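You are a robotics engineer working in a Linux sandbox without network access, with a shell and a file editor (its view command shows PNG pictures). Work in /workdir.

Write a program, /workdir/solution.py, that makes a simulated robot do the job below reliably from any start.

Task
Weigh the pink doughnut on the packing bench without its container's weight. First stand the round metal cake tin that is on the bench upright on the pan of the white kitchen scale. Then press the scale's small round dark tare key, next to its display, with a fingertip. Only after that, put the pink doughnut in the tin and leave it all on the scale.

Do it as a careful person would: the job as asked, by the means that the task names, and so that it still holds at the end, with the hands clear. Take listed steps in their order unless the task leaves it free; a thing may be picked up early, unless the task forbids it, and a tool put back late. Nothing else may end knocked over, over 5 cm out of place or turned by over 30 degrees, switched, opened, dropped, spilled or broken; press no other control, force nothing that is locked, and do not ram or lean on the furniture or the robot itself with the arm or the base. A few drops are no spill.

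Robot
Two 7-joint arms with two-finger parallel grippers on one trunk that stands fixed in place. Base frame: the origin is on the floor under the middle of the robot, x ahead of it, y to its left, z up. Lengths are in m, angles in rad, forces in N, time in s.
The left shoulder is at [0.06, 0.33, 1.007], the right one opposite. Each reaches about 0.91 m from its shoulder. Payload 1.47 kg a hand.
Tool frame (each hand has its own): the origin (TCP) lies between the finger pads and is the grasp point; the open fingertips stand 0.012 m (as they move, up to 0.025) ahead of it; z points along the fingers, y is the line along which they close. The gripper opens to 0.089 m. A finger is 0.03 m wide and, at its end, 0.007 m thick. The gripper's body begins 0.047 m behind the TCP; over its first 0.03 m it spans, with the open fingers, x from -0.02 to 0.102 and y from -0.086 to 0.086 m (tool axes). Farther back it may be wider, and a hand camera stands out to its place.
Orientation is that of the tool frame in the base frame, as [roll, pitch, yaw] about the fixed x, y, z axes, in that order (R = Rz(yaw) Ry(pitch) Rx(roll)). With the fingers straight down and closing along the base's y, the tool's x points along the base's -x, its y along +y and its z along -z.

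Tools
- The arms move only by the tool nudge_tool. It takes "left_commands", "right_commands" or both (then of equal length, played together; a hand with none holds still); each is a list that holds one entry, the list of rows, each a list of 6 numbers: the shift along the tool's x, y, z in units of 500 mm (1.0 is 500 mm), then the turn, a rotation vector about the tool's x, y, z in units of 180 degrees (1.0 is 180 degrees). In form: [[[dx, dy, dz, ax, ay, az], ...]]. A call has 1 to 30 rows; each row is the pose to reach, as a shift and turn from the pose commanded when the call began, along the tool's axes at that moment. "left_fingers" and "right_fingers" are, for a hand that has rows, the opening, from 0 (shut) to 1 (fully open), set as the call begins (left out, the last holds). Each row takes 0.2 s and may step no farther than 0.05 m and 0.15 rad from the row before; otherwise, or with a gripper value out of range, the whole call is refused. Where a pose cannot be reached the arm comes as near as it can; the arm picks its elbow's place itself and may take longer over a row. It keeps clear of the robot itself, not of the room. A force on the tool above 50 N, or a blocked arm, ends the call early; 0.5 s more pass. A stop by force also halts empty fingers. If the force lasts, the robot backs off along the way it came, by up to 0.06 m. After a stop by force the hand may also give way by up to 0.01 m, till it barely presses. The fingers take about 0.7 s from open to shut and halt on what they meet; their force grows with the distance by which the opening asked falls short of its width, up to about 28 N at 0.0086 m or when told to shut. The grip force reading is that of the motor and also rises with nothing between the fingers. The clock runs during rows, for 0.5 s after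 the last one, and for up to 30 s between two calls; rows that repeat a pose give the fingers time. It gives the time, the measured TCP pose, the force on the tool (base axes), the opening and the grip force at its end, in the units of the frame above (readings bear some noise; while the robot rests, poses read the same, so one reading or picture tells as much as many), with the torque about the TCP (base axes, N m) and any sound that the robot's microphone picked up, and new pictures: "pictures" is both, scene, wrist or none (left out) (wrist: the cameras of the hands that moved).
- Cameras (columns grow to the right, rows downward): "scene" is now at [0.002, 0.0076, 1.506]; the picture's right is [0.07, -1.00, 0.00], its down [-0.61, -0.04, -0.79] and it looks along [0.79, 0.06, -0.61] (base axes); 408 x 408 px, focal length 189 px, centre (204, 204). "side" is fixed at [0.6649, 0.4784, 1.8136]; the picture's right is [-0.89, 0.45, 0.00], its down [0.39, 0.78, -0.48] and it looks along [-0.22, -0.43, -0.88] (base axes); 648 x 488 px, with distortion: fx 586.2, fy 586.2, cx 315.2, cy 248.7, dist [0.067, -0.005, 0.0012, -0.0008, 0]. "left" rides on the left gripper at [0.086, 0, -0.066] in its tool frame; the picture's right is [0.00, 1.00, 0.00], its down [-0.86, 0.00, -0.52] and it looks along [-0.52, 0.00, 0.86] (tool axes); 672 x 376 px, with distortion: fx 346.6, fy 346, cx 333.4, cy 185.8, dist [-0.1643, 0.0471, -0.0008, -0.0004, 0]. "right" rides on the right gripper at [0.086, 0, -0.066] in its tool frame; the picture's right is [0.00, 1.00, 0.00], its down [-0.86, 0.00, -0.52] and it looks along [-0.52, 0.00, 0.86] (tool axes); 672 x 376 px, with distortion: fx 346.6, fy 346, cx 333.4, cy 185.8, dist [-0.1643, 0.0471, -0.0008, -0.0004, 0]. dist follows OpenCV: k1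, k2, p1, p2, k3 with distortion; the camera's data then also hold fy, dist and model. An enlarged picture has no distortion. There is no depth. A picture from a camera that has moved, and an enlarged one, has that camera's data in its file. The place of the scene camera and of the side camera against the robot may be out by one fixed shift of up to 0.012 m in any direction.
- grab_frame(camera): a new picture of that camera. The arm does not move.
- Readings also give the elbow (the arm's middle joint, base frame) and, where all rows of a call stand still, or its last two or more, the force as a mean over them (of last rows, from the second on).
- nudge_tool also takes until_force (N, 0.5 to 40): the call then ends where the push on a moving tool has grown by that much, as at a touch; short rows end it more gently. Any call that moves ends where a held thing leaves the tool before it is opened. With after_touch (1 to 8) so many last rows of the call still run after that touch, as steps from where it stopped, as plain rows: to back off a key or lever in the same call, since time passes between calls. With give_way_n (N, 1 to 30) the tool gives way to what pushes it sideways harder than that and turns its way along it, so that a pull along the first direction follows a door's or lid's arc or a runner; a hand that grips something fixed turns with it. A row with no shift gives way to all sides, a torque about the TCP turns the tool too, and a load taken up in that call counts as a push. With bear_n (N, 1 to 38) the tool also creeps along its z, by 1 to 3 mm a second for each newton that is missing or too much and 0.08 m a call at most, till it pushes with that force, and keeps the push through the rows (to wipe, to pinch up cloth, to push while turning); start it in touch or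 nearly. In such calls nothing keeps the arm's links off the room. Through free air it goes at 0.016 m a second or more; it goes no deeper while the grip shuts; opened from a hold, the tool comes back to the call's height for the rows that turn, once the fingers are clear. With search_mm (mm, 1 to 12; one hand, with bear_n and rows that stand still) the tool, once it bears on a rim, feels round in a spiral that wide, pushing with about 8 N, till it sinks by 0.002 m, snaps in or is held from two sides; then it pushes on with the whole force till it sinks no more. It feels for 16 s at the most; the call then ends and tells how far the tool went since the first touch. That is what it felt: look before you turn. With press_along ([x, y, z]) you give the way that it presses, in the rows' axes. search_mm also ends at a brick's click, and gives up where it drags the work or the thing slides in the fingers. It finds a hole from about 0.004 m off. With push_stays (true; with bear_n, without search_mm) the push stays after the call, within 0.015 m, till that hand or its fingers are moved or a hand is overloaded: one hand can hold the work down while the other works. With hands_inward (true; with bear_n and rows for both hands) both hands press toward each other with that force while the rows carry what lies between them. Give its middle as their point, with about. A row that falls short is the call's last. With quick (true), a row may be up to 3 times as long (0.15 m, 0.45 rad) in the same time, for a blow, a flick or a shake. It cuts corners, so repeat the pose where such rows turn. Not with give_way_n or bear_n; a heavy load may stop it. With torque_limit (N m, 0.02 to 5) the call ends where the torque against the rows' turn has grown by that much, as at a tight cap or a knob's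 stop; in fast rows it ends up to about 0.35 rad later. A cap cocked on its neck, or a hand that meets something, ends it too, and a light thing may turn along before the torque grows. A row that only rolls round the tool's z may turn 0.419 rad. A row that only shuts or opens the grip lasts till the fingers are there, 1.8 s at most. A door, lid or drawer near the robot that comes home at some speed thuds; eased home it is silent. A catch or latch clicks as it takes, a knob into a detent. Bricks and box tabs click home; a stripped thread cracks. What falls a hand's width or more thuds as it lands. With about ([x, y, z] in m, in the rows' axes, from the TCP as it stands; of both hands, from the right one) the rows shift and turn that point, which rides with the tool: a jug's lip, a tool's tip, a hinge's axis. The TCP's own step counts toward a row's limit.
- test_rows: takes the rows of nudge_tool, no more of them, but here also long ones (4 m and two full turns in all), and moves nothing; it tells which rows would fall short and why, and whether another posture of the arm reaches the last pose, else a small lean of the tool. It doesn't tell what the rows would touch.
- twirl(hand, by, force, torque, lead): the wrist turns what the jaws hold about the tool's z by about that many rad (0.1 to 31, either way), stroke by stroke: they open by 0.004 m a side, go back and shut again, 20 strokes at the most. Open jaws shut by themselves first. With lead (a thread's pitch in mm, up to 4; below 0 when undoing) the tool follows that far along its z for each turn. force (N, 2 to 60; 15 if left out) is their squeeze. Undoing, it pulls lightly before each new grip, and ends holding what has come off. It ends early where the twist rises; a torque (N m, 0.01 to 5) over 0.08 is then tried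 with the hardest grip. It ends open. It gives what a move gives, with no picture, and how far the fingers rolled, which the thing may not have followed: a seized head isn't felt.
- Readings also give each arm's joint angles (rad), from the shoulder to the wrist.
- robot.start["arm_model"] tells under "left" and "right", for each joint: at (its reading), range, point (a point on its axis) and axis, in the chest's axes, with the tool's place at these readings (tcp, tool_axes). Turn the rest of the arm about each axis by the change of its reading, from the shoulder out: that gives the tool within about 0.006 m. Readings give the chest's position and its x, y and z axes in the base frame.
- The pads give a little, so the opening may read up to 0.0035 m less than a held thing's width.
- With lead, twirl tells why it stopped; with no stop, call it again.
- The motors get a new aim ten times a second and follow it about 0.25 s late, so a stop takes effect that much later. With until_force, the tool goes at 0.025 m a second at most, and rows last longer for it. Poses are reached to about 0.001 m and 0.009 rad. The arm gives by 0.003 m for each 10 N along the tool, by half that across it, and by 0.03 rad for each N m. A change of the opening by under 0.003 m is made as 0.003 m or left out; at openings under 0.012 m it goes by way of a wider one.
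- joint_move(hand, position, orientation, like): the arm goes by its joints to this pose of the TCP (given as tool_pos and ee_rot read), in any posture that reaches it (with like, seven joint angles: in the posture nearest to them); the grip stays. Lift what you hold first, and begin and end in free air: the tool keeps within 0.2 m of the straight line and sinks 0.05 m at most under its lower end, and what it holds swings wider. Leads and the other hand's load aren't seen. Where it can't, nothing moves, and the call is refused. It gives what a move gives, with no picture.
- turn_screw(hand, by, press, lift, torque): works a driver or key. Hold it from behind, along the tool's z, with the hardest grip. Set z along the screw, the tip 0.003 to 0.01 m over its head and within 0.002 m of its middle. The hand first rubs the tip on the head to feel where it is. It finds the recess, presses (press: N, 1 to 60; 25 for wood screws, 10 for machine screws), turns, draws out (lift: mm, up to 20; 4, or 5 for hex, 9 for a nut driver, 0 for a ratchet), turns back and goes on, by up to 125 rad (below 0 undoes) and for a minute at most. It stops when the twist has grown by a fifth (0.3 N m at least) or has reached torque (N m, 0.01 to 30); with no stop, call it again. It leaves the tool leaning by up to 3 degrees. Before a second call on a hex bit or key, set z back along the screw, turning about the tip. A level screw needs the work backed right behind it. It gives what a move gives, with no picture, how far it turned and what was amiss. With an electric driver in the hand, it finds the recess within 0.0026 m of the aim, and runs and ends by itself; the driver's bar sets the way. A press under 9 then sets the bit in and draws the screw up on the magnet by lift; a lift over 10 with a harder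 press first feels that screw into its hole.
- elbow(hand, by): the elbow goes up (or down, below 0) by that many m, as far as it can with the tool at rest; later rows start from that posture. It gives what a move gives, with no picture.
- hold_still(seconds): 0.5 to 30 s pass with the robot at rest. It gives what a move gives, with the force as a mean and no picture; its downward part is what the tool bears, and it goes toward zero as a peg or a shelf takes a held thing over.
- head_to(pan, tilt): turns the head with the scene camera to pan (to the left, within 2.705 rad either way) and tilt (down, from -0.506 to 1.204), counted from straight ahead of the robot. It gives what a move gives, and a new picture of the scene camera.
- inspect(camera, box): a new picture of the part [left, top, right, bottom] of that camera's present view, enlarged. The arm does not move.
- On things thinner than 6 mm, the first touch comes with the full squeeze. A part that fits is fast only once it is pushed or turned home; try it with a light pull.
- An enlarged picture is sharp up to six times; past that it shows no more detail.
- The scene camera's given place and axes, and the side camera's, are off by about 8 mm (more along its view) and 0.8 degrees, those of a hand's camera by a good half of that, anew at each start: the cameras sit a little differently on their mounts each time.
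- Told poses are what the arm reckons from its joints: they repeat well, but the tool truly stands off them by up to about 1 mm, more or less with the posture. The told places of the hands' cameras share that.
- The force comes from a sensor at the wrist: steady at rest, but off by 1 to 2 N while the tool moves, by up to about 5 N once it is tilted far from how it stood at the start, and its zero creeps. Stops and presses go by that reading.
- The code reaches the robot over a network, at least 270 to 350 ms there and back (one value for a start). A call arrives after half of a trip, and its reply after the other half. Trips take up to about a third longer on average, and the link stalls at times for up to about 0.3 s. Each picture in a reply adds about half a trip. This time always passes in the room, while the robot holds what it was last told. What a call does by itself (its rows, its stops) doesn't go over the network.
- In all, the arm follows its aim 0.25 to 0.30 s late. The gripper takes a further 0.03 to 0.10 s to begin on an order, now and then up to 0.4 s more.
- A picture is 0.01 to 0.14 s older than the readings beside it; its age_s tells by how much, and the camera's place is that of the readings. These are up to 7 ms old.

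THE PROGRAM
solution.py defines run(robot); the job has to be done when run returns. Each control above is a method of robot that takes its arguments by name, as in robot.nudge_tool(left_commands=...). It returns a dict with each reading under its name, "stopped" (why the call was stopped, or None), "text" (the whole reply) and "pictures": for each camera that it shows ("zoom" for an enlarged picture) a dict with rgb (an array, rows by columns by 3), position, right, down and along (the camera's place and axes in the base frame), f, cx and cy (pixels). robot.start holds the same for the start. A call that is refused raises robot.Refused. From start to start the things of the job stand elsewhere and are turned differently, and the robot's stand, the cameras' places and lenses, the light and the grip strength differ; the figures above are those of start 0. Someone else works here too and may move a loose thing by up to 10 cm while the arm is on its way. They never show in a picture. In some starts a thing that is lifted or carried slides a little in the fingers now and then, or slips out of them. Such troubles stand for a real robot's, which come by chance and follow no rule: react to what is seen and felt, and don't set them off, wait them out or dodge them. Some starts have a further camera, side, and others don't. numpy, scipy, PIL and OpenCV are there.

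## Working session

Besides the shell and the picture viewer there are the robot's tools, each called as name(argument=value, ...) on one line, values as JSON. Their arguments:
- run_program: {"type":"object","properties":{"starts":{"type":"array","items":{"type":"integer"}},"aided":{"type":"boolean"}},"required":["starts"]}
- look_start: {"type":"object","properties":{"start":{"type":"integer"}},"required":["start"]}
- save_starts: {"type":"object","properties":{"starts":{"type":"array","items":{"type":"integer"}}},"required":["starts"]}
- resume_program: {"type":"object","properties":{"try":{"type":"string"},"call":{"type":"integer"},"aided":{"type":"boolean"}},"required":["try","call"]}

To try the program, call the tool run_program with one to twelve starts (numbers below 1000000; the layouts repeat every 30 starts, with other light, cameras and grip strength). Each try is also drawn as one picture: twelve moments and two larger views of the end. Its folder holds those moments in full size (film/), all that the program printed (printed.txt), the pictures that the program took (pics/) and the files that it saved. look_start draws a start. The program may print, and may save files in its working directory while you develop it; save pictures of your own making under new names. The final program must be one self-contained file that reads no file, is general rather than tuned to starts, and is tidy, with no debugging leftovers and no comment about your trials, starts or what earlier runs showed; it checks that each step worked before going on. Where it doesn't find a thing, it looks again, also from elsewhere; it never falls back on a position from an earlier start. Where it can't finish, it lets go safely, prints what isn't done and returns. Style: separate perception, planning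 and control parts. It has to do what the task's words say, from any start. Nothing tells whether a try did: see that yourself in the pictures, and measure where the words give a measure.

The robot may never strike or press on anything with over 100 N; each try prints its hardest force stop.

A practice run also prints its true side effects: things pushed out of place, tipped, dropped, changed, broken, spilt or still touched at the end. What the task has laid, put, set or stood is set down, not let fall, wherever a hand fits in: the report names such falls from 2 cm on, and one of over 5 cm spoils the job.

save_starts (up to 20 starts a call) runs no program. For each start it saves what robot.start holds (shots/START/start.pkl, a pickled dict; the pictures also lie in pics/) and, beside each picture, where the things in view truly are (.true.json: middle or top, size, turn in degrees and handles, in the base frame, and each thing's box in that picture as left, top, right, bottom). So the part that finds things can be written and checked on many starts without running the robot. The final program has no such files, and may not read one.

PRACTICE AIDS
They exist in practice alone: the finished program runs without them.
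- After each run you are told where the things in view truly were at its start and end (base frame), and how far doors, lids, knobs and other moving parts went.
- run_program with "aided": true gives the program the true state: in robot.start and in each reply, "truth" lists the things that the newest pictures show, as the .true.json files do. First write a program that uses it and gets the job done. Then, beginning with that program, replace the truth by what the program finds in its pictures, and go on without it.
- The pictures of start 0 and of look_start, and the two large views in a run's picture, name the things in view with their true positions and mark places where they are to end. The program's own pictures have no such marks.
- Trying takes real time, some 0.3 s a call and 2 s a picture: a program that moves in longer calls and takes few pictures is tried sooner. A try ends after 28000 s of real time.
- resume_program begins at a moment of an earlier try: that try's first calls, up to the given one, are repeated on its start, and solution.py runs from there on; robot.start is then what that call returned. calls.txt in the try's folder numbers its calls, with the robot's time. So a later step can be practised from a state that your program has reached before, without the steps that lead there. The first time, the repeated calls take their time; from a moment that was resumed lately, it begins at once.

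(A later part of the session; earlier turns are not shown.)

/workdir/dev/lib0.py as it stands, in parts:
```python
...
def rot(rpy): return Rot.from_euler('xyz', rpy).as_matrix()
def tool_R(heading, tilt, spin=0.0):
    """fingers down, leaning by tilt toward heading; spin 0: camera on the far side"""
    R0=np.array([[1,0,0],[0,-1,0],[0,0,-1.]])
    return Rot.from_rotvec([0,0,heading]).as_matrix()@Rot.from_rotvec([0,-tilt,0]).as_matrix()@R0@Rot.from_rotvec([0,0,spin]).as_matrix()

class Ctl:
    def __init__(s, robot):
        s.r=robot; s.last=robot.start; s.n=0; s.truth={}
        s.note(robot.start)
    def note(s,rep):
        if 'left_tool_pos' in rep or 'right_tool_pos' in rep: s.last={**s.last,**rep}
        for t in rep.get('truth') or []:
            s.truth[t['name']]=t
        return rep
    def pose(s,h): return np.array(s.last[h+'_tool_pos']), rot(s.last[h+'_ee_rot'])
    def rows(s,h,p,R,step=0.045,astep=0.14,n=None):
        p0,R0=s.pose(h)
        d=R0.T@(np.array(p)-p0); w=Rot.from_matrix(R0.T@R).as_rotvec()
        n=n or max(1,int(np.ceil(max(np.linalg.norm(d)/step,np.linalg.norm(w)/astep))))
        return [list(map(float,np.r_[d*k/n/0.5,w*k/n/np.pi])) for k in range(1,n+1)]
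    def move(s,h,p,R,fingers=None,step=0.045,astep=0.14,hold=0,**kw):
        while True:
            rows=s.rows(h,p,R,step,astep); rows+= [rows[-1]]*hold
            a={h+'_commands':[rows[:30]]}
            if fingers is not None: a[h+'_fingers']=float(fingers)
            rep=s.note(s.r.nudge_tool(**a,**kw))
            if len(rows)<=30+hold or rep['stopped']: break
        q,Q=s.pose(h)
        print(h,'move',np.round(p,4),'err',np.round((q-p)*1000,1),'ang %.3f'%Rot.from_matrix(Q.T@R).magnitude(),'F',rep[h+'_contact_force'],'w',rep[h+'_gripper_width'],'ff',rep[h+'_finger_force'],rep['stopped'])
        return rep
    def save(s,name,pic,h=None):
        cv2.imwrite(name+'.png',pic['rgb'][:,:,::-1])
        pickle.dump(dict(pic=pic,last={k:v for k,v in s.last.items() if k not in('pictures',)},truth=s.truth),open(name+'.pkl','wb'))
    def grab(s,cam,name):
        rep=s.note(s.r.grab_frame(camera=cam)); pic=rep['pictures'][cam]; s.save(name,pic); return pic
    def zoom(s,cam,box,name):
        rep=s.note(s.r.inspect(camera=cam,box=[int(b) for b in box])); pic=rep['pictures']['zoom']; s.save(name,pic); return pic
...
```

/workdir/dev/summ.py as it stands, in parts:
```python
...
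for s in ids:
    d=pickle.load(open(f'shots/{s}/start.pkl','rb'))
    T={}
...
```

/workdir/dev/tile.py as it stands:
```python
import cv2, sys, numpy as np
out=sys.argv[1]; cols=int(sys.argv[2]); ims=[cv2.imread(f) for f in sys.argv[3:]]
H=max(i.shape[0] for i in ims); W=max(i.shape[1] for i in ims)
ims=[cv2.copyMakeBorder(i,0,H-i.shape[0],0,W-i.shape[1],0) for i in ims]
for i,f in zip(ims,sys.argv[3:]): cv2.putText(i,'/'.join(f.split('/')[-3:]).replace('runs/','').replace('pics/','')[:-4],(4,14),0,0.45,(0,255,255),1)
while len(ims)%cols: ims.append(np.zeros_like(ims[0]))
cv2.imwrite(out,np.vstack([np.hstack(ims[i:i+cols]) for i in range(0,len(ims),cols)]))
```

View /workdir/dev/t.png

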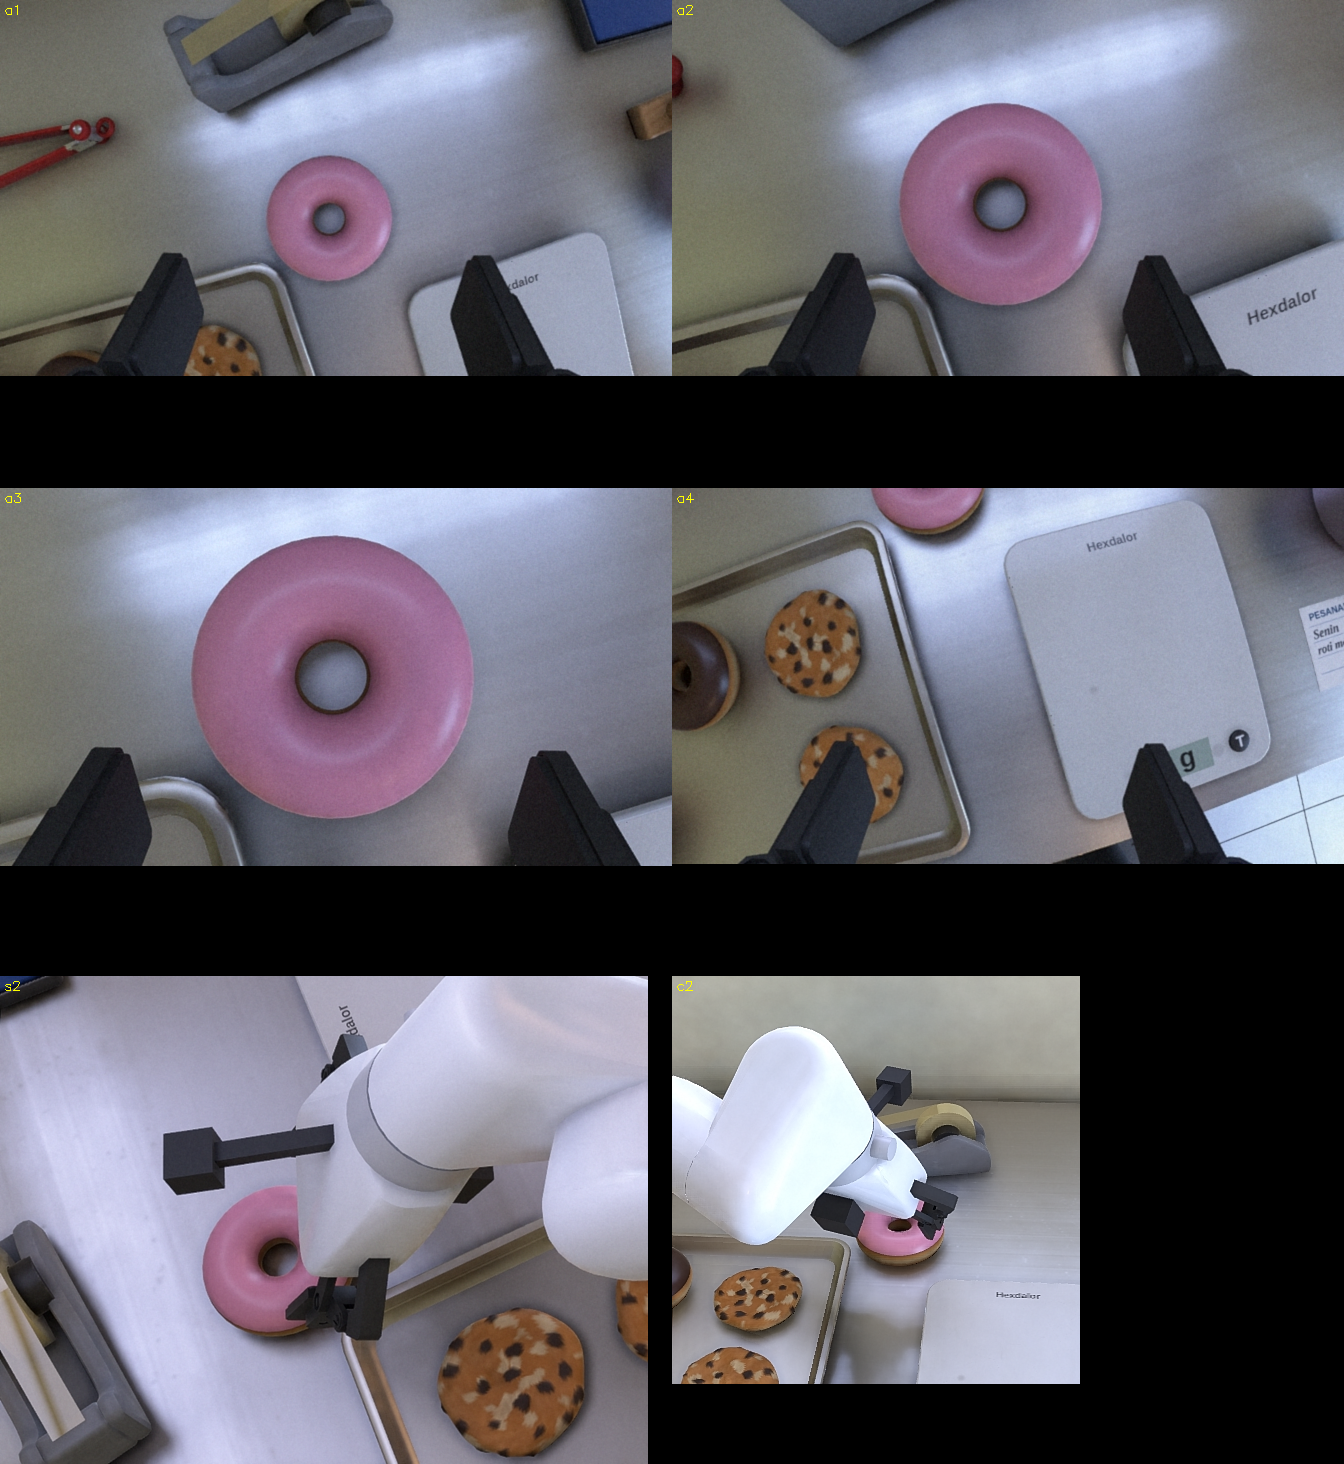

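```bash
cd /workdir; sed -i 's/            s.truth\[t\[.name.\]\]=t/            if t["name"]=="doughnut" and "doughnut" in s.truth and np.linalg.norm(np.array(t["centre"])-s.brown)<0.02: continue\n            s.truth[t["name"]]=t/' dev/lib0.py
python3 - <<'E'
import re
s=open('/workdir/dev/lib0.py').read()
s=s.replace("s.truth={}\n","s.truth={}\n        T={t['name']:t for t in reversed(robot.start.get('truth') or [])}\n        s.brown=np.array(T['doughnut']['centre'])+[-0.09,0.235,0.004] if T else np.zeros(3)\n",1)
open('/workdir/dev/lib0.py','w').write(s)
E
cat > dev/e2.py <<'E'
def run(robot):
    c=Ctl(robot)
    dn=np.array(c.truth['doughnut']['centre']); 
    h='left'
    R=tool_R(-0.35,0.55)
    c.note(robot.joint_move(hand=h,position=[0.55,0.2,1.1],orientation=list(Rot.from_matrix(R).as_euler('xyz'))))
    G=dn+[0,0,0.006]
    c.move(h,G+[0,0,0.05],R)
    c.move(h,G+[0,0,0.03],R)
    for dz in (0.02,0.014,0.008,0.004,0):
        c.move(h,G+[0,0,dz],R,step=0.004,until_force=4)
    c.grab(h,'a1'); print(c.truth['doughnut'])
    for w in (0.0858,):
        c.move(h,G,R,fingers=w/0.0888,hold=3)
    c.grab(h,'a2'); print(c.truth['doughnut'])
    c.move(h,G+[0,0,0.04],R,step=0.01,hold=3)
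    c.grab(h,'a3'); print(c.truth['doughnut'])
    c.move(h,G+[0,0,0.001],R,step=0.01,hold=3)
    c.move(h,G,R,fingers=1,hold=3)
    c.move(h,G+[0,0,0.05],R,step=0.01)
    c.grab(h,'a4'); print(c.truth['doughnut'])
E
cat dev/lib0.py dev/e2.py > solution.py
```

```text
(no output)
```

run_program(starts=[0], aided=true)

```text
start 0: the program ran to its end; ended at 25 s after 17 calls; force stops 0; side effects: none; picture: runs/004_start0/film.png
truly, at the start (base frame, m): round cake tin middle [0.67, -0.28, 0.89], turned 0.0 degrees; kitchen scale pan top [0.608, -0.01, 0.868], turned -90.0 degrees; kitchen scale tare button middle [0.504, -0.065, 0.869], slid to -0.0 (shut 0.0, open 0.002); doughnut middle [0.77, 0.11, 0.866]; sponge middle [0.53, -0.7, 0.866]; cookie middle [0.565, 0.235, 0.861], turned 0.0 degrees; kitchen scale middle [0.59, -0.01, 0.859], turned -90.0 degrees
truly, at the end (base frame, m): round cake tin middle [0.67, -0.28, 0.89], turned 0.0 degrees; kitchen scale pan top [0.608, -0.01, 0.868], turned -90.0 degrees; kitchen scale tare button middle [0.504, -0.065, 0.869], slid to -0.0 (shut 0.0, open 0.002); doughnut middle [0.77, 0.11, 0.866]; tape dispenser middle [0.91, 0.1, 0.886], turned -80.0 degrees; cookie middle [0.675, 0.235, 0.861], turned 70.0 degrees; kitchen scale middle [0.59, -0.01, 0.859], turned -90.0 degrees; cookie middle [0.565, 0.235, 0.861], turned 0.0 degrees; doughnut middle [0.68, 0.345, 0.87]; baking tray middle [0.62, 0.35, 0.859], turned 90.0 degrees; tongs middle [0.876, 0.397, 0.865], turned 88.0 degrees; rubber stamp middle [0.77, -0.19, 0.889], turned -85.0 degrees; ink pad middle [0.91, -0.19, 0.858], turned -90.0 degrees; bread roll middle [0.68, 0.459, 0.877]; sponge middle [0.53,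 -0.7, 0.866]; order card middle [0.55, -0.23, 0.85], turned -90.0 degrees
truly, parts that move: kitchen scale tare button slides from 0 (shut) to 2 (open) mm: -0 at the start, -0 to -0 on the way, -0 at the end
left move [0.77  0.11  0.922] err [ 0.4 -1.3  0.7] ang 0.002 F [0.0, 0.3, -0.1] w 0.0888 ff 0.1 None
left move [0.77  0.11  0.902] err [ 0.  -0.2  0.9] ang 0.006 F [0.0, -0.1, -0.1] w 0.0888 ff 0.1 None
left move [0.77  0.11  0.892] err [-0.2  0.4 -0.3] ang 0.006 F [-0.1, 0.1, 0.1] w 0.0888 ff 0.1 None
left move [0.77  0.11  0.886] err [0.6 0.3 1.2] ang 0.005 F [-0.1, 0.1, 0.3] w 0.0888 ff 0.0 None
left move [0.77 0.11 0.88] err [-0.3 -0.3 -0.4] ang 0.008 F [-0.3, 0.1, 0.3] w 0.0888 ff 0.1 None
left move [0.77  0.11  0.876] err [ 0.1 -0.3 -0.4] ang 0.003 F [0.1, 0.2, 0.0] w 0.0888 ff 0.1 None
left move [0.77  0.11  0.872] err [ 0.  -0.4  0.3] ang 0.006 F [0.0, 0.1, 0.1] w 0.0888 ff 0.0 None
{'name': 'doughnut', 'centre': [0.77, 0.11, 0.866], 'corners': [[0.766, 0.154, 0.866], [0.726, 0.106, 0.866], [0.774, 0.065, 0.866], [0.815, 0.114, 0.866]], 'top_z': 0.883}
left move [0.77  0.11  0.872] err [0.3 0.9 0. ] ang 0.003 F [-0.1, 0.0, 0.2] w 0.0858 ff 0.6 None
{'name': 'doughnut', 'centre': [0.77, 0.11, 0.866], 'corners': [[0.751, 0.151, 0.866], [0.73, 0.091, 0.866], [0.79, 0.07, 0.866], [0.811, 0.129, 0.866]], 'top_z': 0.883}
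left move [0.77  0.11  0.912] err [-0.3 -0.3  0.1] ang 0.007 F [0.0, 0.0, 0.0] w 0.0858 ff 0.0 None
{'name': 'doughnut', 'centre': [0.77, 0.11, 0.866], 'corners': [[0.766, 0.155, 0.866], [0.726, 0.114, 0.866], [0.774, 0.066, 0.866], [0.815, 0.106, 0.866]], 'top_z': 0.883}
left move [0.77  0.11  0.873] err [-0.1  0.3 -0.5] ang 0.007 F [0.0, 0.1, 0.3] w 0.0858 ff 0.3 None
left move [0.77  0.11  0.872] err [-0.1 -0.4  0.6] ang 0.002 F [0.1, 0.1, 0.0] w 0.0888 ff 0.1 None
left move [0.77  0.11  0.922] err [ 0.2  0.2 -0.4] ang 0.002 F [0.1, 0.0, -0.1] w 0.0888 ff 0.2 None
{'name': 'doughnut', 'centre': [0.77, 0.11, 0.866], 'corners': [[0.766, 0.154, 0.866], [0.726, 0.114, 0.866], [0.774, 0.066, 0.866], [0.815, 0.106, 0.866]], 'top_z': 0.883}
```

```bash
cd /workdir; cat > dev/e2.py <<'E'
def run(robot):
    c=Ctl(robot)
    dn=np.array(c.truth['doughnut']['centre']); 
    h='left'
    R=tool_R(-0.35,0.55)
    c.note(robot.joint_move(hand=h,position=[0.55,0.2,1.1],orientation=list(Rot.from_matrix(R).as_euler('xyz'))))
    G=dn+[0,0,0.006]
    c.move(h,G+[0,0,0.05],R)
    c.move(h,G+[0,0,0.03],R)
    c.move(h,G,R,step=0.004,until_force=4)
    for w in (0.0848,0.0838,0.0828,0.0818,0.080):
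        c.move(h,G,R,fingers=w/0.0888,hold=3)
        c.move(h,G+[0,0,0.015],R,step=0.01,hold=3)
        c.grab(h,'a%d'%(w*1e4)); print(c.truth['doughnut']['centre'],c.truth['doughnut']['top_z'])
        ff=c.last['left_finger_force']
        c.move(h,G,R,step=0.01)
        c.move(h,G,R,fingers=1,hold=3)
        if ff>5.5: break
    c.move(h,G+[0,0,0.05],R,step=0.01)
    c.grab(h,'a4'); print(c.truth['doughnut'])
E
cat dev/lib0.py dev/e2.py > solution.py
```

```text
(no output)
```

run_program(starts=[0], aided=true)

```text
start 0: the program ran to its end; ended at 47 s after 31 calls; force stops 0; side effects: none; picture: runs/005_start0/film.png
truly, at the start (base frame, m): round cake tin middle [0.67, -0.28, 0.89], turned 0.0 degrees; kitchen scale pan top [0.608, -0.01, 0.868], turned -90.0 degrees; kitchen scale tare button middle [0.504, -0.065, 0.869], slid to -0.0 (shut 0.0, open 0.002); doughnut middle [0.77, 0.11, 0.866]; sponge middle [0.53, -0.7, 0.866]; cookie middle [0.565, 0.235, 0.861], turned 0.0 degrees; kitchen scale middle [0.59, -0.01, 0.859], turned -90.0 degrees
truly, at the end (base frame, m): round cake tin middle [0.67, -0.28, 0.89], turned 0.0 degrees; kitchen scale pan top [0.608, -0.01, 0.868], turned -90.0 degrees; kitchen scale tare button middle [0.504, -0.065, 0.869], slid to -0.0 (shut 0.0, open 0.002); doughnut middle [0.774, 0.108, 0.866]; tape dispenser middle [0.91, 0.1, 0.886], turned -80.0 degrees; cookie middle [0.675, 0.235, 0.861], turned 70.0 degrees; kitchen scale middle [0.59, -0.01, 0.859], turned -90.0 degrees; cookie middle [0.565, 0.235, 0.861], turned 0.0 degrees; doughnut middle [0.68, 0.345, 0.87]; baking tray middle [0.62, 0.35, 0.859], turned 90.0 degrees; rubber stamp middle [0.77, -0.19, 0.889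], turned -85.0 degrees; tongs middle [0.876, 0.397, 0.865], turned 88.0 degrees; ink pad middle [0.91, -0.19, 0.858], turned -90.0 degrees; bread roll middle [0.68, 0.459, 0.877]; sponge middle [0.53, -0.7, 0.866]; order card middle [0.55, -0.23, 0.85], turned -90.0 degrees
truly, parts that move: kitchen scale tare button slides from 0 (shut) to 2 (open) mm: -0 at the start, -0 to -0 on the way, -0 at the end
.11  0.872] err [-0.1  0.6  0.3] ang 0.005 F [-0.3, -0.1, 0.0] w 0.0888 ff 0.1 None
left move [0.77  0.11  0.872] err [ 0.2 -0.3  0.2] ang 0.002 F [0.0, 0.2, 0.3] w 0.0851 ff 0.2 None
left move [0.77  0.11  0.887] err [ 0.  -0.2  0. ] ang 0.003 F [0.1, 0.1, 0.1] w 0.0847 ff 0.5 None
[0.771, 0.109, 0.866] 0.883
left move [0.77  0.11  0.872] err [0.1 0.5 0.5] ang 0.004 F [-0.1, -0.1, 0.4] w 0.0851 ff 0.1 None
left move [0.77  0.11  0.872] err [-0.1 -0.4 -0.8] ang 0.003 F [0.0, 0.1, 0.1] w 0.0888 ff 0.0 None
left move [0.77  0.11  0.872] err [ 0.3 -0.2 -0.1] ang 0.004 F [-0.1, 0.3, 0.1] w 0.084 ff 0.5 None
left move [0.77  0.11  0.887] err [0.  0.7 0. ] ang 0.003 F [0.0, -0.1, -0.2] w 0.084 ff 0.2 None
[0.771, 0.11, 0.867] 0.884
left move [0.77  0.11  0.872] err [-1.  -0.4 -0.6] ang 0.003 F [0.2, 0.1, 0.6] w 0.084 ff 0.4 None
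left move [0.77  0.11  0.872] err [ 0.1 -0.5  0.7] ang 0.005 F [0.1, 0.0, -0.1] w 0.0888 ff 0.1 None
left move [0.77  0.11  0.872] err [0.1 0.7 0.3] ang 0.003 F [0.0, -0.2, 0.3] w 0.0833 ff 0.6 None
left move [0.77  0.11  0.887] err [ 0.4 -0.2 -0.3] ang 0.004 F [0.1, 0.0, -0.4] w 0.0829 ff 0.5 None
[0.772, 0.109, 0.867] 0.885
left move [0.77  0.11  0.872] err [-0.3 -0.5 -0.2] ang 0.003 F [0.3, -0.1, 0.8] w 0.0833 ff 0.6 None
left move [0.77  0.11  0.872] err [-0.1  0.7  0.1] ang 0.004 F [0.0, -0.2, 0.1] w 0.0888 ff 0.0 None
left move [0.77  0.11  0.872] err [0.8 0.  0. ] ang 0.005 F [0.0, 0.2, 0.3] w 0.0821 ff 0.8 None
left move [0.77  0.11  0.887] err [-0.4 -0.3 -0.1] ang 0.005 F [0.0, 0.0, -0.5] w 0.0821 ff 0.1 None
[0.773, 0.109, 0.873] 0.893
left move [0.77  0.11  0.872] err [ 0.4 -0.3  0.2] ang 0.008 F [-0.1, 0.0, 0.8] w 0.0821 ff 0.8 None
left move [0.77  0.11  0.872] err [-0.1  0.4 -0.3] ang 0.008 F [0.2, 0.1, -0.1] w 0.0888 ff 0.0 None
left move [0.77  0.11  0.872] err [ 0.1 -0.1  0.6] ang 0.007 F [0.0, 0.0, 0.3] w 0.0799 ff 0.9 None
left move [0.77  0.11  0.887] err [-0.1 -0.4 -0.1] ang 0.006 F [0.2, 0.0, -0.6] w 0.0799 ff 0.1 None
[0.774, 0.108, 0.873] 0.892
left move [0.77  0.11  0.872] err [-0.3  0.7  0.8] ang 0.007 F [0.2, -0.2, 1.0] w 0.0803 ff 0.6 None
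left move [0.77  0.11  0.872] err [ 0.3 -0.1 -1.1] ang 0.010 F [0.1, 0.0, 0.1] w 0.0888 ff 0.0 None
left move [0.77  0.11  0.922] err [-0.5 -0.2 -0.2] ang 0.008 F [-0.1, 0.2, -0.1] w 0.0888 ff 0.0 None
{'name': 'doughnut', 'centre': [0.774, 0.108, 0.866], 'corners': [[0.755, 0.148, 0.866], [0.734, 0.089, 0.866], [0.794, 0.068, 0.866], [0.814, 0.128, 0.866]], 'top_z': 0.883}
```

```bash
cd /workdir; cat > dev/e2.py <<'E'
def run(robot):
    c=Ctl(robot)
    dn=np.array(c.truth['doughnut']['centre']); 
    h='left'
    R=tool_R(-0.35,0.55)
    c.note(robot.joint_move(hand=h,position=[0.55,0.2,1.1],orientation=list(Rot.from_matrix(R).as_euler('xyz'))))
    G=dn+[0,0,0.006]
    c.move(h,G+[0,0,0.05],R)
    c.move(h,G+[0,0,0.03],R)
    c.move(h,G,R,step=0.004,until_force=4)
    for w in (0.082,0.078,0.074,0.070,0.066,0.062,0.058):
        c.move(h,G,R,fingers=w/0.0888,hold=3)
        ff=c.last['left_finger_force']
        c.move(h,G+[0,0,0.015],R,step=0.01,hold=3)
        c.grab(h,'a%d'%(w*1e3)); print(c.truth['doughnut']['centre'],c.truth['doughnut']['top_z'])
        c.move(h,G,R,step=0.01)
        if ff>5.5: break
    c.move(h,G,R,fingers=1,hold=3)
    c.move(h,G+[0,0,0.05],R,step=0.01)
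    c.grab(h,'a4'); print(c.truth['doughnut'])
E
cat dev/lib0.py dev/e2.py > solution.py
```

```text
(no output)
```

run_program(starts=[0], aided=true)

```text
start 0: the program ran to its end; ended at 50 s after 35 calls; force stops 0; side effects: none; picture: runs/006_start0/film.png
truly, at the start (base frame, m): round cake tin middle [0.67, -0.28, 0.89], turned 0.0 degrees; kitchen scale pan top [0.608, -0.01, 0.868], turned -90.0 degrees; kitchen scale tare button middle [0.504, -0.065, 0.869], slid to -0.0 (shut 0.0, open 0.002); doughnut middle [0.77, 0.11, 0.866]; sponge middle [0.53, -0.7, 0.866]; cookie middle [0.565, 0.235, 0.861], turned 0.0 degrees; kitchen scale middle [0.59, -0.01, 0.859], turned -90.0 degrees
truly, at the end (base frame, m): round cake tin middle [0.67, -0.28, 0.89], turned 0.0 degrees; kitchen scale pan top [0.608, -0.01, 0.868], turned -90.0 degrees; kitchen scale tare button middle [0.504, -0.065, 0.869], slid to -0.0 (shut 0.0, open 0.002); doughnut middle [0.773, 0.108, 0.866]; tape dispenser middle [0.91, 0.1, 0.886], turned -80.0 degrees; cookie middle [0.675, 0.235, 0.861], turned 70.0 degrees; kitchen scale middle [0.59, -0.01, 0.859], turned -90.0 degrees; cookie middle [0.565, 0.235, 0.861], turned 0.0 degrees; doughnut middle [0.68, 0.345, 0.87]; baking tray middle [0.62, 0.35, 0.859], turned 90.0 degrees; tongs middle [0.876, 0.397, 0.865], turned 88.0 degrees; rubber stamp middle [0.77, -0.19, 0.889], turned -85.0 degrees; ink pad middle [0.91, -0.19, 0.858], turned -90.0 degrees; bread roll middle [0.68, 0.459, 0.877]; sponge middle [0.53, -0.7, 0.866]; order card middle [0.55, -0.23, 0.85], turned -90.0 degrees
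truly, parts that move: kitchen scale tare button slides from 0 (shut) to 2 (open) mm: -0 at the start, -0 to -0 on the way, -0 at the end
0.5] w 0.0821 ff 0.0 None
[0.771, 0.109, 0.875] 0.894
left move [0.77  0.11  0.872] err [0.2 0.2 0.4] ang 0.006 F [-0.1, 0.2, 0.6] w 0.0821 ff 0.5 None
left move [0.77  0.11  0.872] err [-0.1  0.1 -0.5] ang 0.006 F [-0.1, 0.2, 0.9] w 0.0784 ff 0.9 None
left move [0.77  0.11  0.887] err [ 0.  -0.6  0. ] ang 0.007 F [0.0, 0.1, -0.6] w 0.0784 ff 0.4 None
[0.772, 0.108, 0.875] 0.893
left move [0.77  0.11  0.872] err [ 0.1 -0.5  0.6] ang 0.007 F [-0.2, 0.0, 0.4] w 0.0784 ff 0.5 None
left move [0.77  0.11  0.872] err [-0.3  0.   0.6] ang 0.008 F [0.3, -0.7, 2.6] w 0.074 ff 1.7 None
left move [0.77  0.11  0.887] err [ 0.4  0.3 -1.2] ang 0.007 F [0.1, 0.0, -0.5] w 0.0736 ff 0.8 None
[0.773, 0.109, 0.873] 0.891
left move [0.77  0.11  0.872] err [-0.6  0.2  1.3] ang 0.006 F [0.0, 0.2, 1.3] w 0.0736 ff 0.9 None
left move [0.77  0.11  0.872] err [ 0.  -0.5  1.2] ang 0.004 F [-1.7, -0.2, 3.9] w 0.0703 ff 1.3 None
left move [0.77  0.11  0.887] err [ 0.8  0.  -2.7] ang 0.007 F [0.1, 0.0, -0.5] w 0.0699 ff 0.5 None
[0.774, 0.109, 0.871] 0.89
left move [0.77  0.11  0.872] err [-0.6  0.6  1.5] ang 0.007 F [0.7, 0.0, 2.1] w 0.0703 ff 1.5 None
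left move [0.77  0.11  0.872] err [0.  0.1 2.1] ang 0.008 F [-2.3, 0.9, 5.6] w 0.0662 ff 2.7 None
left move [0.77  0.11  0.887] err [ 0.3 -0.3 -3.8] ang 0.006 F [0.1, 0.1, -0.5] w 0.0655 ff 1.3 None
[0.774, 0.108, 0.87] 0.888
left move [0.77  0.11  0.872] err [0.4 0.  2.5] ang 0.007 F [0.9, 0.0, 2.6] w 0.0659 ff 0.8 None
left move [0.77  0.11  0.872] err [-0.3 -1.3  3. ] ang 0.003 F [-1.2, -0.1, 5.5] w 0.0629 ff 2.3 None
left move [0.77  0.11  0.887] err [ 0.4  1.2 -5.1] ang 0.005 F [0.1, 0.1, -0.5] w 0.0625 ff 1.4 None
[0.774, 0.11, 0.868] 0.887
left move [0.77  0.11  0.872] err [-0.2  0.   2.8] ang 0.001 F [-0.4, 0.5, 4.1] w 0.0629 ff 2.6 None
left move [0.77  0.11  0.872] err [ 0.2 -0.3  3.6] ang 0.005 F [-1.7, 1.0, 6.6] w 0.0588 ff 3.2 None
left move [0.77  0.11  0.887] err [-0.3  0.3 -6.3] ang 0.012 F [0.1, 0.1, -0.2] w 0.0581 ff 1.6 None
[0.774, 0.109, 0.867] 0.886
left move [0.77  0.11  0.872] err [ 0.3 -0.3  3.8] ang 0.006 F [-1.4, 0.8, 4.5] w 0.0585 ff 2.3 None
left move [0.77  0.11  0.872] err [-0.4  0.4 -3.8] ang 0.006 F [0.2, -0.1, 0.4] w 0.0884 ff 0.1 None
left move [0.77  0.11  0.922] err [0.  0.6 0.1] ang 0.006 F [0.1, 0.0, 0.0] w 0.0884 ff 0.1 None
{'name': 'doughnut', 'centre': [0.773, 0.108, 0.866], 'corners': [[0.754, 0.148, 0.866], [0.733, 0.089, 0.866], [0.792, 0.067, 0.866], [0.813, 0.126, 0.866]], 'top_z': 0.883}
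```

```bash
cd /workdir/runs/006_start0; cut -c1-200 printed.txt | head -12; python3 ../../dev/tile.py ../../dev/t.png 3 a82.png a78.png a74.png a66.png a58.png a4.png
```

```text
left move [0.77  0.11  0.922] err [-1.  -0.1 -1.9] ang 0.004 F [0.2, 0.6, -0.5] w 0.0888 ff 0.1 None
left move [0.77  0.11  0.902] err [ 0.7 -0.3  1.9] ang 0.005 F [-0.1, -0.2, 0.3] w 0.0888 ff 0.1 None
left move [0.77  0.11  0.872] err [-0.5  0.9 -1.5] ang 0.008 F [-0.1, 0.1, 0.1] w 0.0888 ff 0.2 None
left move [0.77  0.11  0.872] err [ 0.2 -0.4 -0.1] ang 0.006 F [0.0, 0.2, 0.3] w 0.0821 ff 0.6 None
left move [0.77  0.11  0.887] err [-0.2  0.1  0.5] ang 0.009 F [0.2, -0.1, -0.5] w 0.0821 ff 0.0 None
[0.771, 0.109, 0.875] 0.894
left move [0.77  0.11  0.872] err [0.2 0.2 0.4] ang 0.006 F [-0.1, 0.2, 0.6] w 0.0821 ff 0.5 None
left move [0.77  0.11  0.872] err [-0.1  0.1 -0.5] ang 0.006 F [-0.1, 0.2, 0.9] w 0.0784 ff 0.9 None
left move [0.77  0.11  0.887] err [ 0.  -0.6  0. ] ang 0.007 F [0.0, 0.1, -0.6] w 0.0784 ff 0.4 None
[0.772, 0.108, 0.875] 0.893
left move [0.77  0.11  0.872] err [ 0.1 -0.5  0.6] ang 0.007 F [-0.2, 0.0, 0.4] w 0.0784 ff 0.5 None
left move [0.77  0.11  0.872] err [-0.3  0.   0.6] ang 0.008 F [0.3, -0.7, 2.6] w 0.074 ff 1.7 None
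```

View /workdir/dev/t.png

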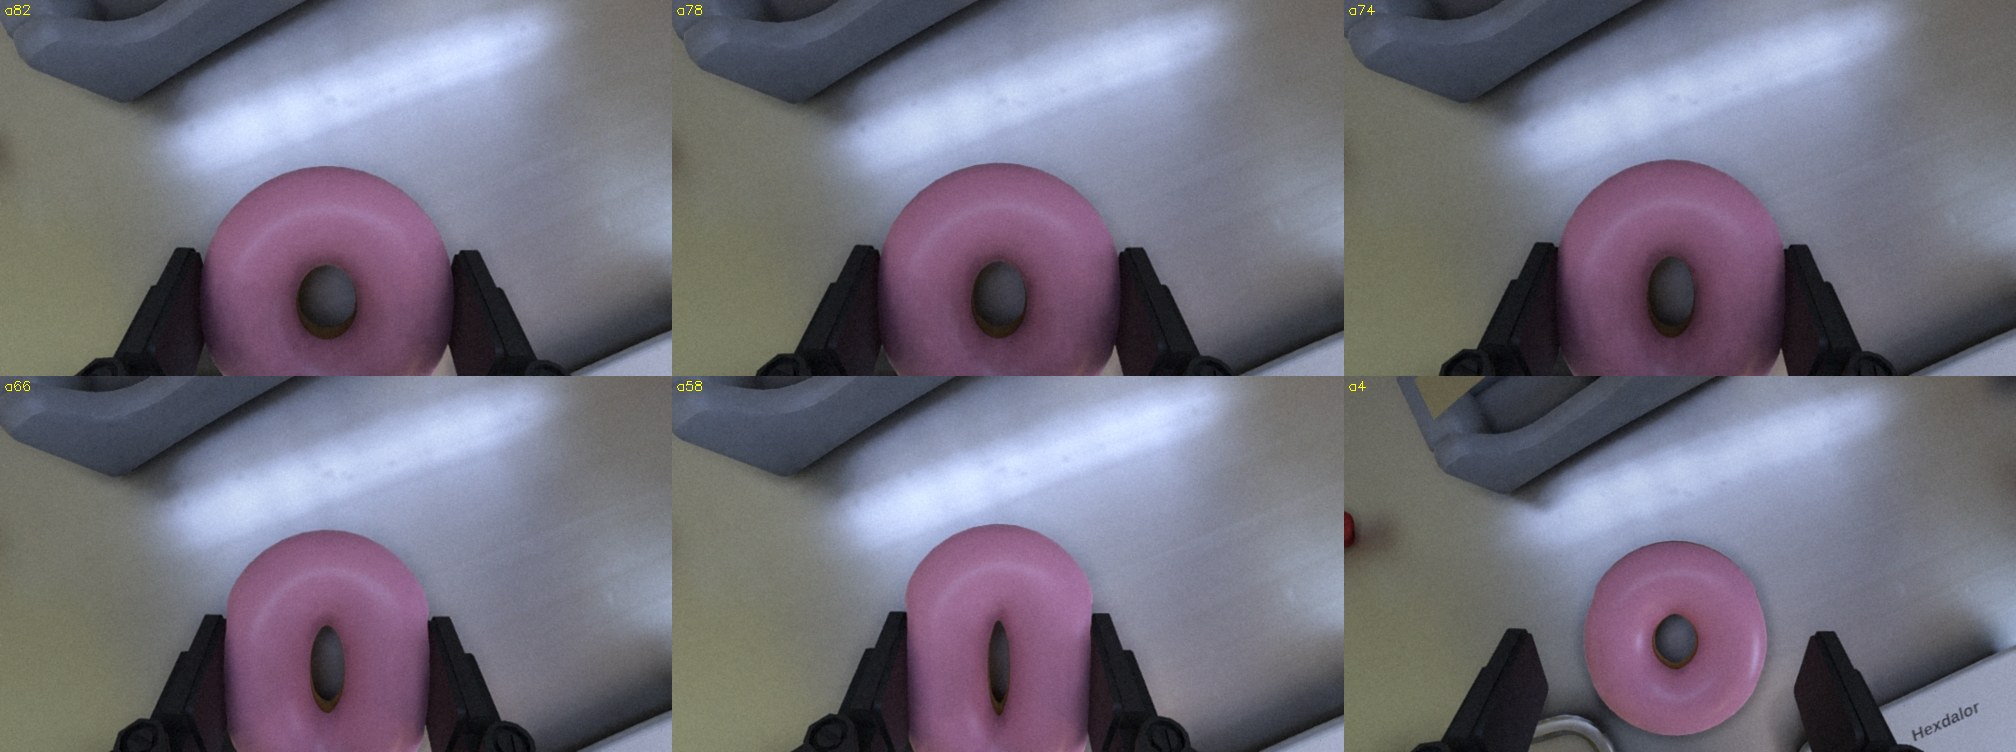

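```bash
cd /workdir; python3 - <<'E'
import pickle,numpy as np
from scipy.spatial.transform import Rotation as Rot
for s in range(0,30,4):
    d=pickle.load(open(f'shots/{s}/start.pkl','rb'))
    for h in('left','right'):
        p=d['pictures'][h]; R=Rot.from_euler('xyz',d[h+'_ee_rot']).as_matrix()
        print(s,h,np.round(R.T@(p['position']-np.array(d[h+'_tool_pos'])),4),np.round(R.T@p['along'],3),p['f'],p['cx'],p['cy'],p['dist'],d[h+'_joint angles'][6])
s=open('dev/lib0.py').read()
s=s.replace("    def pose(s,h): return np.array(s.last[h+'_tool_pos']), rot(s.last[h+'_ee_rot'])",
"""    def pose(s,h): return np.array(s.last[h+'_tool_pos']), rot(s.last[h+'_ee_rot'])
    aim={}
    def jm(s,h,p,R,like=None):
        kw={} if like is None else dict(like=like)
        rep=s.note(s.r.joint_move(hand=h,position=[float(a) for a in p],orientation=[float(a) for a in Rot.from_matrix(R).as_euler('xyz')],**kw))
        s.aim[h]=(np.array(p),R); print(h,'jm',rep[h+'_joint angles'],np.round((s.pose(h)[0]-p)*1000,1),rep['stopped']); return rep""")
s=s.replace("        p0,R0=s.pose(h)\n        d=R0","        p0,R0=s.aim.get(h) or s.pose(h)\n        d=R0")
s=s.replace("            if len(rows)<=30+hold or","            s.aim[h]=s.pose(h) if rep['stopped'] or len(rows)>30+hold else (np.array(p),R)\n            if len(rows)<=30+hold or")
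s=s.replace("'w',rep","'T',rep[h+'_torque'],'w',rep")
s+='''
SH={'left':np.array([.06,.33,1.007]),'right':np.array([.06,-.33,1.007])}
def head(h,p): d=np.array(p)-SH[h]; return float(np.arctan2(d[1],d[0]))
def slack(h,p,R):
    d=np.array(p)-0.2468*R[:,2]-SH[h]; a=d@R[:,2]; b=np.linalg.norm(d-a*R[:,2])
    return 0.6489-np.hypot(a,b-0.076)
CAM=np.array([0.086,0,-0.066]); AX=np.array([-0.517,0,0.856])
def lookpose(h,P,d,tilt=0.54,hd=None):
    while True:
        R=tool_R(head(h,P) if hd is None else hd,tilt); p=np.array(P)-R@(CAM+AX*d)
        if slack(h,p,R)>0.02 or tilt>1.2: return p,R
        tilt+=0.05
'''
open('dev/lib0.py','w').write(s)
E
cat > dev/e3.py <<'E'
def run(robot):
    c=Ctl(robot); T=c.truth
    for h,sg in(('left',1),('right',-1)):
        c.jm(h,[0.40,0.36*sg,1.22],tool_R(-0.35*sg,0.9))
    for h in('left','right'): c.grab(h,'survey_'+h)
    tin=np.array(T['round cake tin']['centre'])+[0,0,0.04]; pan=np.array(T['kitchen scale pan']['top']); key=np.array(T['kitchen scale tare button']['handles'][0])
    h='right'
    c.move(h,*lookpose(h,pan,0.33)); c.grab(h,'scale1')
    c.move(h,*lookpose(h,tin,0.22)); c.grab(h,'tin1')
    R=tool_R(head(h,tin),0.5); G=tin+R[:,1]*0.068+[0,0,-0.010]
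    c.move(h,G+[0,0,0.05],R,fingers=0.45); c.grab(h,'tin2')
    c.move(h,G,R,step=0.01,until_force=5)
    c.move(h,G,R,fingers=0,hold=3); c.grab(h,'tin3')
    c.move(h,G+[0,0,0.045],R,step=0.015,hold=4); c.grab(h,'tin4'); print(T['round cake tin'])
    R=tool_R(head(h,pan),0.5); G=pan+R[:,1]*0.068+[0,0,0.07]
    c.move(h,G+[0,0,0.027],R,step=0.02,hold=3); c.grab(h,'tin5'); print(T['round cake tin'])
    rep=c.move(h,G+[0,0,-0.01],R,step=0.003,until_force=3); print(rep['text'])
    p,_=c.aim[h]
    c.grab(h,'tin6'); print(T['round cake tin'])
    c.move(h,p,R,fingers=0.4,hold=3)
    c.move(h,p+[0,0,0.06],R)
    c.move(h,*lookpose(h,pan+[-0.03,0,0],0.33),fingers=1); c.grab(h,'scale2'); print(T['round cake tin'])
    p,R=lookpose(h,key,0.17,hd=0.0); c.move(h,p,R,fingers=0); pic=c.grab(h,'key1')
    c.zoom(h,[200,110,470,260],'key2')
    K=key-R@[-0.015,0,0.024]
    c.move(h,K+[0,0,0.012],R); c.grab(h,'key3')
    rep=c.move(h,K+[0,0,-0.008],R,step=0.002,until_force=5); print(rep['text'])
    c.grab(h,'key4'); print(T['kitchen scale tare button'])
    c.move(h,p,R); c.grab(h,'key5')
    top=np.array(T['round cake tin']['centre'])+[0,0,0.04]
    for tilt in (0.0,0.3,0.5):
      for w in (0.076,0.0888):
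        R=tool_R(head(h,pan),tilt)
        c.move(h,top+[0,0,0.04],R,fingers=w/0.0888)
        c.move(h,top+[0,0,-0.015],R)
        c.move(h,top+[0,0,-0.06],R,step=0.003,until_force=2)
        print('DEPTH',tilt,w,top[2]-c.pose(h)[0][2])
        c.move(h,top+[0,0,0.04],R)
    c.grab(h,'end'); print(T['round cake tin'])
E
cat dev/lib0.py dev/e3.py > solution.py
```

```text
0 left [ 0.0873 -0.0004 -0.0659] [-0.517  0.001  0.856] 346.6 333.4 185.8 [-0.1643  0.0471 -0.0008 -0.0004  0.    ] -2.459
0 right [ 0.0873 -0.0005 -0.0671] [-0.518  0.001  0.856] 346.6 333.4 185.8 [-0.1643  0.0471 -0.0008 -0.0004  0.    ] 2.279
4 left [ 0.0855 -0.001  -0.0658] [-0.517 -0.     0.856] 346.6 333.4 185.8 [-0.1643  0.0471 -0.0008 -0.0004  0.    ] -2.463
4 right [ 0.0858 -0.0008 -0.0671] [-0.518 -0.001  0.855] 346.6 333.4 185.8 [-0.1643  0.0471 -0.0008 -0.0004  0.    ] -2.456
8 left [ 0.0866  0.0011 -0.0655] [-0.517  0.001  0.856] 346.6 333.4 185.8 [-0.1643  0.0471 -0.0008 -0.0004  0.    ] -2.293
8 right [ 0.0865  0.0008 -0.0675] [-0.517  0.     0.856] 346.6 333.4 185.8 [-0.1643  0.0471 -0.0008 -0.0004  0.    ] 2.637
12 left [ 0.0875 -0.0004 -0.0663] [-0.516 -0.002  0.857] 346.6 333.4 185.8 [-0.1643  0.0471 -0.0008 -0.0004  0.    ] -2.18
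12 right [ 0.0866 -0.0005 -0.0647] [-0.516 -0.     0.856] 346.6 333.4 185.8 [-0.1643  0.0471 -0.0008 -0.0004  0.    ] 1.602
16 left [ 0.087   0.0008 -0.0661] [-0.516 -0.     0.857] 346.6 333.4 185.8 [-0.1643  0.0471 -0.0008 -0.0004  0.    ] -2.531
16 right [ 0.0873  0.0008 -0.0668] [-0.518  0.     0.856] 346.6 333.4 185.8 [-0.1643  0.0471 -0.0008 -0.0004  0.    ] 2.382
20 left [ 0.0855 -0.0002 -0.0661] [-0.517 -0.001  0.856] 346.6 333.4 185.8 [-0.1643  0.0471 -0.0008 -0.0004  0.    ] -2.473
20 right [ 0.0855 -0.0002 -0.0669] [-0.517 -0.001  0.856] 346.6 333.4 185.8 [-0.1643  0.0471 -0.0008 -0.0004  0.    ] 2.36
24 left [ 0.0852 -0.0001 -0.0659] [-0.517 -0.     0.856] 346.6 333.4 185.8 [-0.1643  0.0471 -0.0008 -0.0004  0.    ] -2.334
24 right [ 0.0854  0.0002 -0.0669] [-0.517 -0.     0.856] 346.6 333.4 185.8 [-0.1643  0.0471 -0.0008 -0.0004  0.    ] -2.407
28 left [ 0.0856  0.001  -0.0659] [-0.516  0.     0.857] 346.6 333.4 185.8 [-0.1643  0.0471 -0.0008 -0.0004  0.    ] -2.498
28 right [ 0.0856  0.0009 -0.0671] [-0.516 -0.001  0.856] 346.6 333.4 185.8 [-0.1643  0.0471 -0.0008 -0.0004  0.    ] 2.258
```

run_program(starts=[0], aided=true)

```text
start 0: the program ran to its end; ended at 87 s after 57 calls; force stops 0; side effects: none; picture: runs/007_start0/film.png
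truly, at the start (base frame, m): round cake tin middle [0.67, -0.28, 0.89], turned 0.0 degrees; kitchen scale pan top [0.608, -0.01, 0.868], turned -90.0 degrees; kitchen scale tare button middle [0.504, -0.065, 0.869], slid to -0.0 (shut 0.0, open 0.002); doughnut middle [0.77, 0.11, 0.866]; sponge middle [0.53, -0.7, 0.866]; cookie middle [0.565, 0.235, 0.861], turned 0.0 degrees; kitchen scale middle [0.59, -0.01, 0.859], turned -90.0 degrees
truly, at the end (base frame, m): round cake tin middle [0.612, -0.015, 0.908], turned 25.0 degrees; kitchen scale pan top [0.608, -0.01, 0.868], turned -90.0 degrees; kitchen scale tare button middle [0.504, -0.065, 0.869], slid to -0.0 (shut 0.0, open 0.002); doughnut middle [0.77, 0.11, 0.866]; kitchen scale middle [0.59, -0.01, 0.859], turned -90.0 degrees; rubber stamp middle [0.77, -0.19, 0.889], turned -85.0 degrees; order card middle [0.55, -0.23, 0.85], turned -90.0 degrees; cookie middle [0.565, 0.235, 0.861], turned 0.0 degrees; cookie middle [0.675, 0.235, 0.861], turned 70.0 degrees; tape dispenser middle [0.91, 0.1, 0.886], turned -80.0 degrees; ink pad middle [0.91, -0.19, 0.858], turned -90.0 degrees; doughnut middle [0.68, 0.345, 0.87]; baking tray middle [0.62, 0.35, 0.859], turned 90.0 degrees; bread roll middle [0.561, 0.465, 0.877]; order card middle [0.55, -0.38, 0.85], turned -85.0 degrees
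truly, parts that move: kitchen scale tare button slides from 0 (shut) to 2 (open) mm: -0 at the start, -0 to 1.5 on the way, -0 at the end; desk fan vanes turns from 0 (shut) to 180 (open) degrees: 0 at the start, 0 to 0 on the way, 0 at the end; desk fan speed dial turns from 0 (shut) to 120 (open) degrees: 0 at the start, 0 to 0 on the way, 0 at the end
s much as was asked; the commanded pose now lies on the row's line, as far along as the tool got
DEPTH 0.3 0.076 0.028000000000000025
right move [ 0.611 -0.014  0.988] err [-0.8 -0.4  0.4] ang 0.005 F [1.2, -1.2, -0.1] T [0.18, 0.18, 0.07] w 0.0759 ff 0.1 None
right move [ 0.611 -0.014  0.988] err [-0.3 -0.6  0.5] ang 0.005 F [0.6, -1.2, 0.3] T [0.17, 0.09, 0.05] w 0.0888 ff 0.1 None
right move [ 0.611 -0.014  0.933] err [-0.1 -0.5  0.3] ang 0.005 F [0.7, -1.6, 0.1] T [0.21, 0.1, 0.07] w 0.0888 ff 0.0 None
right move [ 0.611 -0.014  0.888] err [-0.5 -0.5 36.6] ang 0.005 F [0.7, -1.1, 0.5] T [0.16, 0.13, 0.06] w 0.0888 ff 0.0 stopped in row 5 (right hand): the force on the tool changed by as much as was asked; the commanded pose now lies on the row's line, as far along as the tool got
DEPTH 0.3 0.0888 0.023400000000000087
right move [ 0.611 -0.014  0.988] err [-0.3  0.2 -0.5] ang 0.005 F [0.9, -1.1, -0.4] T [0.17, 0.12, 0.06] w 0.0888 ff 0.2 None
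right move [ 0.611 -0.014  0.988] err [-0.1  0.5  0.4] ang 0.005 F [1.1, -2.1, 0.2] T [0.27, 0.17, 0.17] w 0.0759 ff 0.1 None
right move [ 0.611 -0.014  0.933] err [ 0.   0.2 -0.2] ang 0.005 F [1.2, -1.6, 0.1] T [0.21, 0.19, 0.15] w 0.0759 ff 0.1 None
right move [ 0.611 -0.014  0.888] err [ 0.4  0.3 36.8] ang 0.003 F [1.6, -1.5, 0.7] T [0.18, 0.23, 0.15] w 0.0759 ff 0.0 stopped in row 5 (right hand): the force on the tool changed by as much as was asked; the commanded pose now lies on the row's line, as far along as the tool got
DEPTH 0.5 0.076 0.02320000000000011
right move [ 0.611 -0.014  0.988] err [ 0.2 -0.3  0.1] ang 0.005 F [1.4, -1.8, 0.3] T [0.23, 0.21, 0.16] w 0.0759 ff 0.0 None
right move [ 0.611 -0.014  0.988] err [ 0.  -0.3 -0.3] ang 0.005 F [1.4, -1.8, 0.4] T [0.22, 0.21, 0.16] w 0.0888 ff 0.0 None
right move [ 0.611 -0.014  0.933] err [-0.2  0.4 -0.3] ang 0.004 F [1.2, -1.9, 0.4] T [0.24, 0.18, 0.16] w 0.0888 ff 0.1 None
right move [ 0.611 -0.014  0.888] err [ 0.   0.1 41.8] ang 0.004 F [1.2, -2.0, 0.6] T [0.23, 0.2, 0.16] w 0.0888 ff 0.0 stopped in row 3 (right hand): the force on the tool changed by as much as was asked; the commanded pose now lies on the row's line, as far along as the tool got
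DEPTH 0.5 0.0888 0.018200000000000105
right move [ 0.611 -0.014  0.988] err [-0.5 -0.1 -0.4] ang 0.005 F [1.5, -1.7, 0.3] T [0.21, 0.23, 0.15] w 0.0888 ff 0.0 None
{'name': 'round cake tin', 'centre': [0.612, -0.015, 0.908], 'size': [0.138, 0.138, 0.08], 'yaw': 25.0, 'tilt': 0, 'foot_top_z': [0.868, 0.948]}
```

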